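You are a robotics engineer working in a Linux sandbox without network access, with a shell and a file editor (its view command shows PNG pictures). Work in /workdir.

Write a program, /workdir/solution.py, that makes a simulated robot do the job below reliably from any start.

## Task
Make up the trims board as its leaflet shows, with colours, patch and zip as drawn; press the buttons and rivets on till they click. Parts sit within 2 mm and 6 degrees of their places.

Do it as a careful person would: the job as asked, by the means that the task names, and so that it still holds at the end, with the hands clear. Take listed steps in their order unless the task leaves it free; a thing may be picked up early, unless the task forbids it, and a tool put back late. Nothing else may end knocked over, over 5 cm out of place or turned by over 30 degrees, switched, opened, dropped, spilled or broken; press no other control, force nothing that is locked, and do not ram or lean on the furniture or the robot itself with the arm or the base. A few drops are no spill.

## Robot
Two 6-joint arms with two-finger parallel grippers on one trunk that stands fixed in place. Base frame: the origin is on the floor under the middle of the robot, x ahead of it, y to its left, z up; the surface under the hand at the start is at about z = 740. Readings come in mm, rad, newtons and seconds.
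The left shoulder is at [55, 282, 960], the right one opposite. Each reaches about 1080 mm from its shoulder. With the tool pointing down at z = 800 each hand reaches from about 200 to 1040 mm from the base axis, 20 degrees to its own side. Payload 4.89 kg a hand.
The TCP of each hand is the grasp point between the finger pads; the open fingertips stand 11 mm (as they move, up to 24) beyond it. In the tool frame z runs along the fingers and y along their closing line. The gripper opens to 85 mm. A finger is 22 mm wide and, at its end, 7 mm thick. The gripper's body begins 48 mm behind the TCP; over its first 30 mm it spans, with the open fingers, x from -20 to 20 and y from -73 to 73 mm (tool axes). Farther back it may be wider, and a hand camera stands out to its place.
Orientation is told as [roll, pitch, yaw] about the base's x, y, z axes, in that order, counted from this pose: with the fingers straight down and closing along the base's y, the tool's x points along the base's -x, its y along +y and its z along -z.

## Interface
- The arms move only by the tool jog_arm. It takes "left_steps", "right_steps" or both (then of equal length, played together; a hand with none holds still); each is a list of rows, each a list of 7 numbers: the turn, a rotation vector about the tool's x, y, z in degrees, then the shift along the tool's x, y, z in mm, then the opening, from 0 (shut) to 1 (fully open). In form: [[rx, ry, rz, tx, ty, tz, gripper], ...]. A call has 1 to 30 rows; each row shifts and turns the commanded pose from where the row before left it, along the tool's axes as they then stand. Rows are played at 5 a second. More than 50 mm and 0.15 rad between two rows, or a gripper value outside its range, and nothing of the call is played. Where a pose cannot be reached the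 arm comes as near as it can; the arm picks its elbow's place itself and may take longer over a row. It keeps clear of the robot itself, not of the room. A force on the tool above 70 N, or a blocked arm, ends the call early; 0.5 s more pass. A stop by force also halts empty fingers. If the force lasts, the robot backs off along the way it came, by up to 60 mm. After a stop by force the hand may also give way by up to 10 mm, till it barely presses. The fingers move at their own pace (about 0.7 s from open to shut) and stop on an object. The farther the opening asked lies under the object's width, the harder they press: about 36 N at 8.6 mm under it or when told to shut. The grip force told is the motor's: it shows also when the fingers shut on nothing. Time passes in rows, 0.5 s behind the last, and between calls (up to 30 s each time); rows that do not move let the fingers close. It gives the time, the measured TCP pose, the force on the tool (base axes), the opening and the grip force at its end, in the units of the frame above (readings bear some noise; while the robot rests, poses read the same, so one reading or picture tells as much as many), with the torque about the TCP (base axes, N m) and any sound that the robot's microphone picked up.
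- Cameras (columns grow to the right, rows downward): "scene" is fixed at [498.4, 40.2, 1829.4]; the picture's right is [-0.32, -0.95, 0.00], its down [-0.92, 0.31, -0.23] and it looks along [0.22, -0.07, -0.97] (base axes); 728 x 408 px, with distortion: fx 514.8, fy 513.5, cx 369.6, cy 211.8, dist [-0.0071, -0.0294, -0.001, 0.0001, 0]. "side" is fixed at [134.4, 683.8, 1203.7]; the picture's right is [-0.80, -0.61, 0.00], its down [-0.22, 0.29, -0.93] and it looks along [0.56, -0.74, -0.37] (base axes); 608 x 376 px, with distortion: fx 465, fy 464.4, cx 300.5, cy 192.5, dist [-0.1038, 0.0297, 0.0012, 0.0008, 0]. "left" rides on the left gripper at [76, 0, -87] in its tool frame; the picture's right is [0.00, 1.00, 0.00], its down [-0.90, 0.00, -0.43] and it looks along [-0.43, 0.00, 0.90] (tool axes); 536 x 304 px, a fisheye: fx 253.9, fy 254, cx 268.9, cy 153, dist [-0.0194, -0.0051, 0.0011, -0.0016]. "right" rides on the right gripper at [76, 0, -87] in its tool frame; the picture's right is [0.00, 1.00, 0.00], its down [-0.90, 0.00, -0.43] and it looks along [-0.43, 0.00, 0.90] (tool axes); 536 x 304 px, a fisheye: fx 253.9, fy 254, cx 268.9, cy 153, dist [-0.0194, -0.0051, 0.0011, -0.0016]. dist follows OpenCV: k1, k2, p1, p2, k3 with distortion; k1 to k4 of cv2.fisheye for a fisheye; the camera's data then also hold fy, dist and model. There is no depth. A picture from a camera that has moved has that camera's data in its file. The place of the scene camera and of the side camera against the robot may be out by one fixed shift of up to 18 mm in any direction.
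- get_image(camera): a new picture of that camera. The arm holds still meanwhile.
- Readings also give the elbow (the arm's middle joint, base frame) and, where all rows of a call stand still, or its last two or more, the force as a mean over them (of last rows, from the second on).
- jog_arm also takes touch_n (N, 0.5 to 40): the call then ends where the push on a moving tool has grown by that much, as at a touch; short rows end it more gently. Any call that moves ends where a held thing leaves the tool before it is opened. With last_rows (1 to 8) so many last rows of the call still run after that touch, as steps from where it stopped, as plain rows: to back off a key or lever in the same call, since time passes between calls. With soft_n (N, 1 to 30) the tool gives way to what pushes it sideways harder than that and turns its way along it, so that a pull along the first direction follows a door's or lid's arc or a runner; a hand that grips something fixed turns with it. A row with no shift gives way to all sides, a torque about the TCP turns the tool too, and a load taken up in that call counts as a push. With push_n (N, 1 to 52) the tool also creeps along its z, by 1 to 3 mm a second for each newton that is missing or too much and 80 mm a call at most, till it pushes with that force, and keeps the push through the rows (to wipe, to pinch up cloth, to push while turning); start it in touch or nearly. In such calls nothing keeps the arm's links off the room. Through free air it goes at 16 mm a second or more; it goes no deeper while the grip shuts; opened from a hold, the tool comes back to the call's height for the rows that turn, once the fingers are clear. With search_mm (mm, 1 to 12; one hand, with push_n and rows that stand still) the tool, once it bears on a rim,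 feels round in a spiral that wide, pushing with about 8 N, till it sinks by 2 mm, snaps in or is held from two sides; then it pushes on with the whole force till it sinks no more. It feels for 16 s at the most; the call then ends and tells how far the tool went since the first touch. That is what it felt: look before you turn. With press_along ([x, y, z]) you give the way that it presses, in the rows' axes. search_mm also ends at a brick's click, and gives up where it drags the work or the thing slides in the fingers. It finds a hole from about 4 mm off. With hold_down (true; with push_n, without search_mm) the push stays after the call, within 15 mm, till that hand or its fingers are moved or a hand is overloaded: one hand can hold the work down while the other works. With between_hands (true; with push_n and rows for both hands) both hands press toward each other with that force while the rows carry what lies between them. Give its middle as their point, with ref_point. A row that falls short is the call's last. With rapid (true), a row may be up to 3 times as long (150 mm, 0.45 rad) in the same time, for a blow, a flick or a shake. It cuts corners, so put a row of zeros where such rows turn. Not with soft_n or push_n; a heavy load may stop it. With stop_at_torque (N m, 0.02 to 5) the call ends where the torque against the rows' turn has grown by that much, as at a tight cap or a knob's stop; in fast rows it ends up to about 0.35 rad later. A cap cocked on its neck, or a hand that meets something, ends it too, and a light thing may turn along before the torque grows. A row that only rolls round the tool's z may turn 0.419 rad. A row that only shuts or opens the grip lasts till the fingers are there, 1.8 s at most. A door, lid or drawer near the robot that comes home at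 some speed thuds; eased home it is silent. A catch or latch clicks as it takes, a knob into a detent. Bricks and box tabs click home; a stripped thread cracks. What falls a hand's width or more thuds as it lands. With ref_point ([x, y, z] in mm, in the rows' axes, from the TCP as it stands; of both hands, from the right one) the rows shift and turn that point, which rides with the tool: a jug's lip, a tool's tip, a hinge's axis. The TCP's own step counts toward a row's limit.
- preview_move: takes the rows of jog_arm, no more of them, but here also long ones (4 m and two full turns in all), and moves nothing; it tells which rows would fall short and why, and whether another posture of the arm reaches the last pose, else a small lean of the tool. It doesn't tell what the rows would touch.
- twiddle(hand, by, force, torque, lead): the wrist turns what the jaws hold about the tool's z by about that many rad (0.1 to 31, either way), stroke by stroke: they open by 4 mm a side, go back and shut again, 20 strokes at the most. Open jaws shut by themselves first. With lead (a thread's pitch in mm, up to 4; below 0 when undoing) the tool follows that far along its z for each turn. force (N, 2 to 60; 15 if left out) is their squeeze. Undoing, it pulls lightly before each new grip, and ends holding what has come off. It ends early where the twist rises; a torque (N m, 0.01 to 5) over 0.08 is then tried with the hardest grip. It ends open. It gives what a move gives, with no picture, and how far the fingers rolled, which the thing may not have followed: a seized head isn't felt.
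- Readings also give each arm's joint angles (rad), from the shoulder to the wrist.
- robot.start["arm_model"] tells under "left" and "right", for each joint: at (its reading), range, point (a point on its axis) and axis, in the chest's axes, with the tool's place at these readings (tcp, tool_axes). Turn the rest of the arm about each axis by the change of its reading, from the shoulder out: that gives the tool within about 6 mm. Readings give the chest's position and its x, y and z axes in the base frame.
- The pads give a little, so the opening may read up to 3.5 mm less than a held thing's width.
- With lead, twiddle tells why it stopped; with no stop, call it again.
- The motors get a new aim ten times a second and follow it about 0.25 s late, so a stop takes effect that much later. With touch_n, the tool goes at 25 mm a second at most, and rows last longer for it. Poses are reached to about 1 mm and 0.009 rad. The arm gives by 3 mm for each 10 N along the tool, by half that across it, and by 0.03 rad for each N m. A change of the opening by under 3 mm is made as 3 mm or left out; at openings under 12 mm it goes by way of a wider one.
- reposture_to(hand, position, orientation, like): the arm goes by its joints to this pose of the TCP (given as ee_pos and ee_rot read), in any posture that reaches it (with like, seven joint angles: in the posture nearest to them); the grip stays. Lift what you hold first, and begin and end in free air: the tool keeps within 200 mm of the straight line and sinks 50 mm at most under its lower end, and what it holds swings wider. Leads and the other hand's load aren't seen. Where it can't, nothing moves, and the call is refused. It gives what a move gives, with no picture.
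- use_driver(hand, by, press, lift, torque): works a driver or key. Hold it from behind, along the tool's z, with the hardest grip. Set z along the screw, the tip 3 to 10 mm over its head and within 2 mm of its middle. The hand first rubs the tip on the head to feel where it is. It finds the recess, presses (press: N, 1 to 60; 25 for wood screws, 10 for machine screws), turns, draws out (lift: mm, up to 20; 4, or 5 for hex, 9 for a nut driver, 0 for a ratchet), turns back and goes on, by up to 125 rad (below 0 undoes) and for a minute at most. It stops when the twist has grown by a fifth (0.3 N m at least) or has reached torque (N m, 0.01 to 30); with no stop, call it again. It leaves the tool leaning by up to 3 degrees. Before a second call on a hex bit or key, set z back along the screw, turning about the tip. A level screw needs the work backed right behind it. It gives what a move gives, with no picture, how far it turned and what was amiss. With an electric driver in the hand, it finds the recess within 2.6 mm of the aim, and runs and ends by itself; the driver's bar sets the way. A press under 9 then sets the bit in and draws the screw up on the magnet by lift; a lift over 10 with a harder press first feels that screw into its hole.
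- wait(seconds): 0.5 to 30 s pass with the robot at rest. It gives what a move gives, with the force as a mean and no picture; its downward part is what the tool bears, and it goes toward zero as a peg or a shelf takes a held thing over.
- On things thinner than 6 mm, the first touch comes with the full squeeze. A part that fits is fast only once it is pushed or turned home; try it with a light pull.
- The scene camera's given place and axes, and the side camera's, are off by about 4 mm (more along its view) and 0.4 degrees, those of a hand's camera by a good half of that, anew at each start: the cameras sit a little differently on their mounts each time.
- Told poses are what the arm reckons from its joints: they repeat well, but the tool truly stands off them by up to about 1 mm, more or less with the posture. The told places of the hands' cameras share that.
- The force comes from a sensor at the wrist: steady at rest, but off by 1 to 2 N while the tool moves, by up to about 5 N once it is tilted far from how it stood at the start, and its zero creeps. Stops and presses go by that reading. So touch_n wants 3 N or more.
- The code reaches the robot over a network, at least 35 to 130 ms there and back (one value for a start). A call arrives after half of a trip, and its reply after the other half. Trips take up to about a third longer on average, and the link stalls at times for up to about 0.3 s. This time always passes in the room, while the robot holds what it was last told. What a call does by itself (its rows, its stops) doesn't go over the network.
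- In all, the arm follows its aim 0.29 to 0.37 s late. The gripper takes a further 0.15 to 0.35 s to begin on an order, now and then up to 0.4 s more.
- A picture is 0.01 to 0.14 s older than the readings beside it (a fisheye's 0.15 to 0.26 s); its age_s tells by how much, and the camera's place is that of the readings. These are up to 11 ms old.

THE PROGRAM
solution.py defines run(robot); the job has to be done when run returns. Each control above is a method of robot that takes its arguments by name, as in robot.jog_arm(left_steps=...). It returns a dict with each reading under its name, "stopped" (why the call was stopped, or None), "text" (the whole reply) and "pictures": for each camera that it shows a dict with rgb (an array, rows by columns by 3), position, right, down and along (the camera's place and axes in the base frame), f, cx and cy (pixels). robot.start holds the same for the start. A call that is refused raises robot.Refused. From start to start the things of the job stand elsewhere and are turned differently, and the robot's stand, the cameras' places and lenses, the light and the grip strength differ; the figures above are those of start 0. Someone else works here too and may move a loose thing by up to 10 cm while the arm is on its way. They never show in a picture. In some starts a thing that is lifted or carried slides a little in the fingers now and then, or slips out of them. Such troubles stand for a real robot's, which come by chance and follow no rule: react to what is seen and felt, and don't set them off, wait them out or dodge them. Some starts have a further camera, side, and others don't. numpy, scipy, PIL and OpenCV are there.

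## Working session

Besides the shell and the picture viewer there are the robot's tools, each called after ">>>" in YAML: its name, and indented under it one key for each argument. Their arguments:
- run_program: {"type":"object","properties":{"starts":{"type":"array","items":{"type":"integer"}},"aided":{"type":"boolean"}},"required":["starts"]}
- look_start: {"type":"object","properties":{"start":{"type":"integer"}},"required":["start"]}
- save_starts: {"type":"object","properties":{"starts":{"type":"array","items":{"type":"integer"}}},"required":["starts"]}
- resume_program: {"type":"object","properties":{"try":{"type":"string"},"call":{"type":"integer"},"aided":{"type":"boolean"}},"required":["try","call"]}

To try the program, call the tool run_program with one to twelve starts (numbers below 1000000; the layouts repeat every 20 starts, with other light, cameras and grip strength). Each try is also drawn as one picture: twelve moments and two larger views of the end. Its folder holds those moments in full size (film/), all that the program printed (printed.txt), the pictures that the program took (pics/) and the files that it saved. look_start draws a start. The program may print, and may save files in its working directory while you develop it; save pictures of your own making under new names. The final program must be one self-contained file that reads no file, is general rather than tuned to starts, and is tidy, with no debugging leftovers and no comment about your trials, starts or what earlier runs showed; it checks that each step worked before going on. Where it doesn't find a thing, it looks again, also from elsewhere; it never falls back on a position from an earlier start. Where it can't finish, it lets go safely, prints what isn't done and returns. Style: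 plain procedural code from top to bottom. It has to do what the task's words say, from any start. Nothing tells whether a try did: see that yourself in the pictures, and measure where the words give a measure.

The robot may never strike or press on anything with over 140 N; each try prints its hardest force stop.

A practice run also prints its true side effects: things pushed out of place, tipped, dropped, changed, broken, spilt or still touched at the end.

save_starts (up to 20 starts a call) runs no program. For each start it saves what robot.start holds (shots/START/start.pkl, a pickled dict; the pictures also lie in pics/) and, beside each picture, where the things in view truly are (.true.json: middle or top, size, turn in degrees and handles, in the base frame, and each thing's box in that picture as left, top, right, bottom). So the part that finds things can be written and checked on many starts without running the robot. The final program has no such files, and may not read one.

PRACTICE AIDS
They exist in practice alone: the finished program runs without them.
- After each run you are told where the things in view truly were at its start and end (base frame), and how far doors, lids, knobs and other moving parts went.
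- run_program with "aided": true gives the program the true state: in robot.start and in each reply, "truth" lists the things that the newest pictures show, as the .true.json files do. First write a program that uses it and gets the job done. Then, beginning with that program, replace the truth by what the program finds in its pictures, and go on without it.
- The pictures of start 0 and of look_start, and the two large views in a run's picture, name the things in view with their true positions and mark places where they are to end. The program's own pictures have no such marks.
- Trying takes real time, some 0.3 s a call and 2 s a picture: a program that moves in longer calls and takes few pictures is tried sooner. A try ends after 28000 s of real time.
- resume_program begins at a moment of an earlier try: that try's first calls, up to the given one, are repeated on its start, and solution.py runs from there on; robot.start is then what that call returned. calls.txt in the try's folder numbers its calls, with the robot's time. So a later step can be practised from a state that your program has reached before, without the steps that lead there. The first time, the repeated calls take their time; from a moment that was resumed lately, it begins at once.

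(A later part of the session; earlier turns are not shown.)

```bash
cd /workdir; for s in 5 1; do echo "--- $s"; grep -v "press z\|  board\|calibrated\|cone\|approach pic\|picked\|load pic\|check pic" runs/014_start$s/dev.txt | cut -c1-110; done
```

```text
--- 5
  55.0 survey pic 13 []
  55.0 == zip
  85.8     try z 1.5 [-3.4  -0.07 -0.9 ]
  86.9   thread True err [0.28 0.67 2.67] [ 0.09  0.19 -0.16] F [2.3 1.4 0.1]
  90.4    new place zip card [792.0, -10.0, 758.0] -151.0 0
  90.4 == patch
 122.7     try z 0.5 [1.83 0.22 0.2 ]
 123.6   thread True err [0.86 0.74 2.89] [-0.35 -0.2   0.3 ] F [2.2 1.2 0.1]
 127.1    new place waist patch [660.0, -36.0, 755.0] -150.0 0
 127.1 == first rivet
 157.8     try z 4.9 [ -0.37   1.28 -10.  ]
 163.4     try z 4.5 [-1.6  -1.24 -7.9 ]
 169.2     try z 4.5 [-2.35  1.55 -8.1 ]
 175.2     try z 5.0 [ -2.65   1.27 -10.1 ]
 181.2     try z 2.8 [-1.68  0.55 -5.6 ]
 181.2   thread True err [-1.11  2.08  0.8 ] [ 0.16 -0.04 -0.02] F [-1.3  1.2  5.6]
 185.6    new place patch rivet [684.0, -23.0, 762.0] 19.0 0
 193.6     ['press_home', 'move'] ['heard: snap']
 198.3 == second rivet
 213.5 lean [ 0. 46.  0.] low 734.535131582068
 221.9     ['move'] ['stopped in row 13 (left hand): the force on the tool changed by as much as was asked; th
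 221.9 touch at 0.21546130525882745
 231.3    new place patch rivet [561.0, 309.0, 746.0] -89.0 61
 243.2 == gold button
 270.0     try z 3.1 [ 3.16  0.46 -6.1 ]
 270.0   thread True err [-0.48 -0.76  1.3 ] [ 0.09 -0.07  0.33] F [-2.4 -2.1  6.1]
 274.0    new place tack button [822.0, 70.0, 761.0] -42.0 0
 282.0     ['press_home', 'move'] ['heard: snap']
 286.9 == silver button
 313.3     try z 7.9 [ -1.32   3.59 -16.8 ]
 319.3     try z 7.6 [ -0.55   4.8  -15.7 ]
 325.6     try z 3.3 [-3.99  1.61 -6.1 ]
 325.6   thread True err [1.14 2.09 1.5 ] [ 0.21 -0.08 -0.01] F [-0.1  4.3  6.1]
 329.5    new place tack button [785.0, 48.0, 761.0] -22.0 0
 338.6     ['press_home', 'move'] ['heard: snap']
 343.1 == black button
 357.1 lean [ 0. 51. -0.] low 737.0081348917478
 366.0     ['move'] ['stopped in row 14 (left hand): the force on the tool changed by as much as was asked; th
 366.0 touch at 0.047705038777280606
 375.3    new place tack button [551.0, 325.0, 745.0] -108.0 0
 387.2 == red button
 401.9 lean [ 0. 31. -0.] low 741.7921265909732
 410.8     ['move'] ['stopped in row 14 (left hand): the force on the tool changed by as much as was asked; th
 410.8 touch at -1.7295606318346017
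 420.2    new place tack button [560.0, 268.0, 747.0] -92.0 49
 432.0 == yellow spool
 462.1     try z 3.7 [ 0.8  -0.01 -5.4 ]
 466.9     try z 3.4 [ 1.49 -0.71 -4.8 ]
 471.9     try z 0.4 [-1.4   0.01  0.3 ]
 475.2   thread True err [ 2.06  0.   -0.06] [0.13 0.04 0.13] F [-0.1 -0.5  3.2]
 478.7    new place sample spool [872.0, -34.0, 781.0] -90.0 0
 478.7 == white spool
 504.7     try z 0.1 [1.12 0.43 1.8 ]
 508.0   thread True err [-0.68  0.72 -0.02] [-0.2  -0.08 -0.28] F [0.1 0.3 1.6]
 511.6    new place sample spool [822.0, -63.0, 781.0] -115.0 0
 511.6 == green spool
 537.6     try z 0.1 [-0.57 -3.88  0.1 ]
 541.1     ['thread_on', 'move'] ['stopped in row 13 (right hand): the force on the tool changed by as much as
 541.1   thread True err [-0.31 -0.39  0.11] [ 0.15 -0.18  0.05] F [-0.5 -0.6  0.5]
 544.6    new place sample spool [773.0, -91.0, 781.0] -154.0 0
 549.1 END cpu 23 pics 72 ['black button', 'red button', 'second rivet']
--- 1
  55.9 survey pic 13 []
  55.9 == zip
  89.8     try z 2.7 [ 0.08 -0.72 -2.8 ]
  94.8     try z 2.6 [ 0.49 -0.37 -3.8 ]
 100.0     try z 0.0 [-0.19 -0.35 -0.  ]
 101.4   thread True err [ 1.66 -0.74  2.33] [-0.15 -0.04  0.12] F [ 0.4 -0.4  0. ]
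 105.1    new place zip card [835.0, -150.0, 758.0] 152.0 0
 105.1 == patch
 140.8     try z 3.5 [ 0.97  0.25 -5.31]
 145.9     try z 0.7 [ 0.35  0.04 -0.7 ]
 146.8   thread True err [-1.55  0.68  2.35] [ 0.09 -0.21 -0.06] F [0.1 0.  0.3]
 150.5    new place waist patch [744.0, -53.0, 755.0] 152.0 0
 150.5 == first rivet
 179.6     try z 5.8 [ -0.36   1.69 -10.9 ]
 185.4     try z 3.5 [-1.62  0.53 -5.7 ]
 185.4   thread True err [ 0.58 -1.25  1.5 ] [-0.15  0.06  0.31] F [-1.1  1.3  5.7]
 189.6    new place patch rivet [767.0, -67.0, 762.0] 12.0 0
 200.5     ['press_home', 'move'] ['heard: snap']
 205.4 == second rivet
 220.6 lean [ 0. 46. -0.] low 734.114589335772
 229.5     ['move'] ['stopped in row 14 (left hand): the force on the tool changed by as much as was asked; th
 229.5 touch at 0.1154613052589184
 239.0    new place patch rivet [554.0, 310.0, 743.0] -93.0 0
 251.2 == gold button
 279.9     try z 4.0 [ 4.99  1.27 -5.25]
 279.9   thread True err [ 0.41 -0.32  2.23] [-0.26 -0.28 -0.38] F [-0.3 -1.9  7.1]
 284.0    new place tack button [919.0, -132.0, 761.0] -48.0 0
 294.6     ['press_home', 'move'] ['heard: snap']
 299.5 == silver button
 327.4     try z 6.3 [  2.31   2.03 -11.78]
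 333.4     try z 6.6 [  1.57   1.95 -11.89]
 339.6     try z 1.7 [-1.13 -1.45 -6.09]
 339.6   thread True err [-0.3   2.36 -0.12] [-0.01 -0.   -0.24] F [0.  3.8 5.1]
 344.0    new place tack button [882.0, -113.0, 761.0] -58.0 0
 353.2     ['press_home', 'move'] ['heard: snap']
 357.9 == black button
 375.3 lean [ 0. 51. -0.] low 736.8754670879167
 384.4     ['move'] ['stopped in row 13 (left hand): the force on the tool changed by as much as was asked; th
 384.4 touch at 0.047705038777280606
 394.1    new place tack button [551.0, 326.0, 745.0] -109.0 2
 406.4 == red button
 421.5 lean [ 0. 31.  0.] low 741.909777653769
 430.7 touch at -1.8472116946303458
 440.2    new place tack button [560.0, 267.0, 747.0] -92.0 49
 452.6 == yellow spool
 485.5     try z 3.2 [ 0.78 -1.59 -8.2 ]
 490.5     try z 3.4 [ 1.16 -0.83 -5.6 ]
 495.7     try z 3.2 [ 1.23 -1.05 -5.9 ]
 501.2     try z 3.1 [ 0.92 -1.6  -8.  ]
 506.6     try z 0.1 [-0.44 -0.26  0.8 ]
 510.0   thread True err [ 1.92 -1.83 -0.17] [ 0.1   0.23 -0.25] F [-0.3 -0.6  3.2]
 513.6    new place sample spool [859.0, -231.0, 781.0] 92.0 0
 513.6 == white spool
 540.5     try z 0.2 [ 2.46 -0.49 -0.7 ]
 543.8   thread True err [0.08 0.42 0.32] [-0.32 -0.37 -0.03] F [1.5 3.1 4.8]
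 548.0    new place sample spool [808.0, -205.0, 781.0] 64.0 0
 548.0 == green spool
 578.0     try z 3.6 [-0.79 -0.26 -7.  ]
 583.0     try z 3.6 [-0.87 -0.31 -6.3 ]
 588.2     try z 0.1 [ 1.32 -2.83 -1.4 ]
 591.6   thread True err [-0.76 -0.03  0.06] [ 0.08 -0.06 -0.41] F [-0.3  0.9  3. ]
 595.3    new place trims board [799.0, -136.0, 761.0] 152.0 0
 595.3    new place sample spool [757.0, -179.0, 781.0] -102.0 0
 600.9 END cpu 26 pics 72 ['black button', 'red button', 'second rivet']
```

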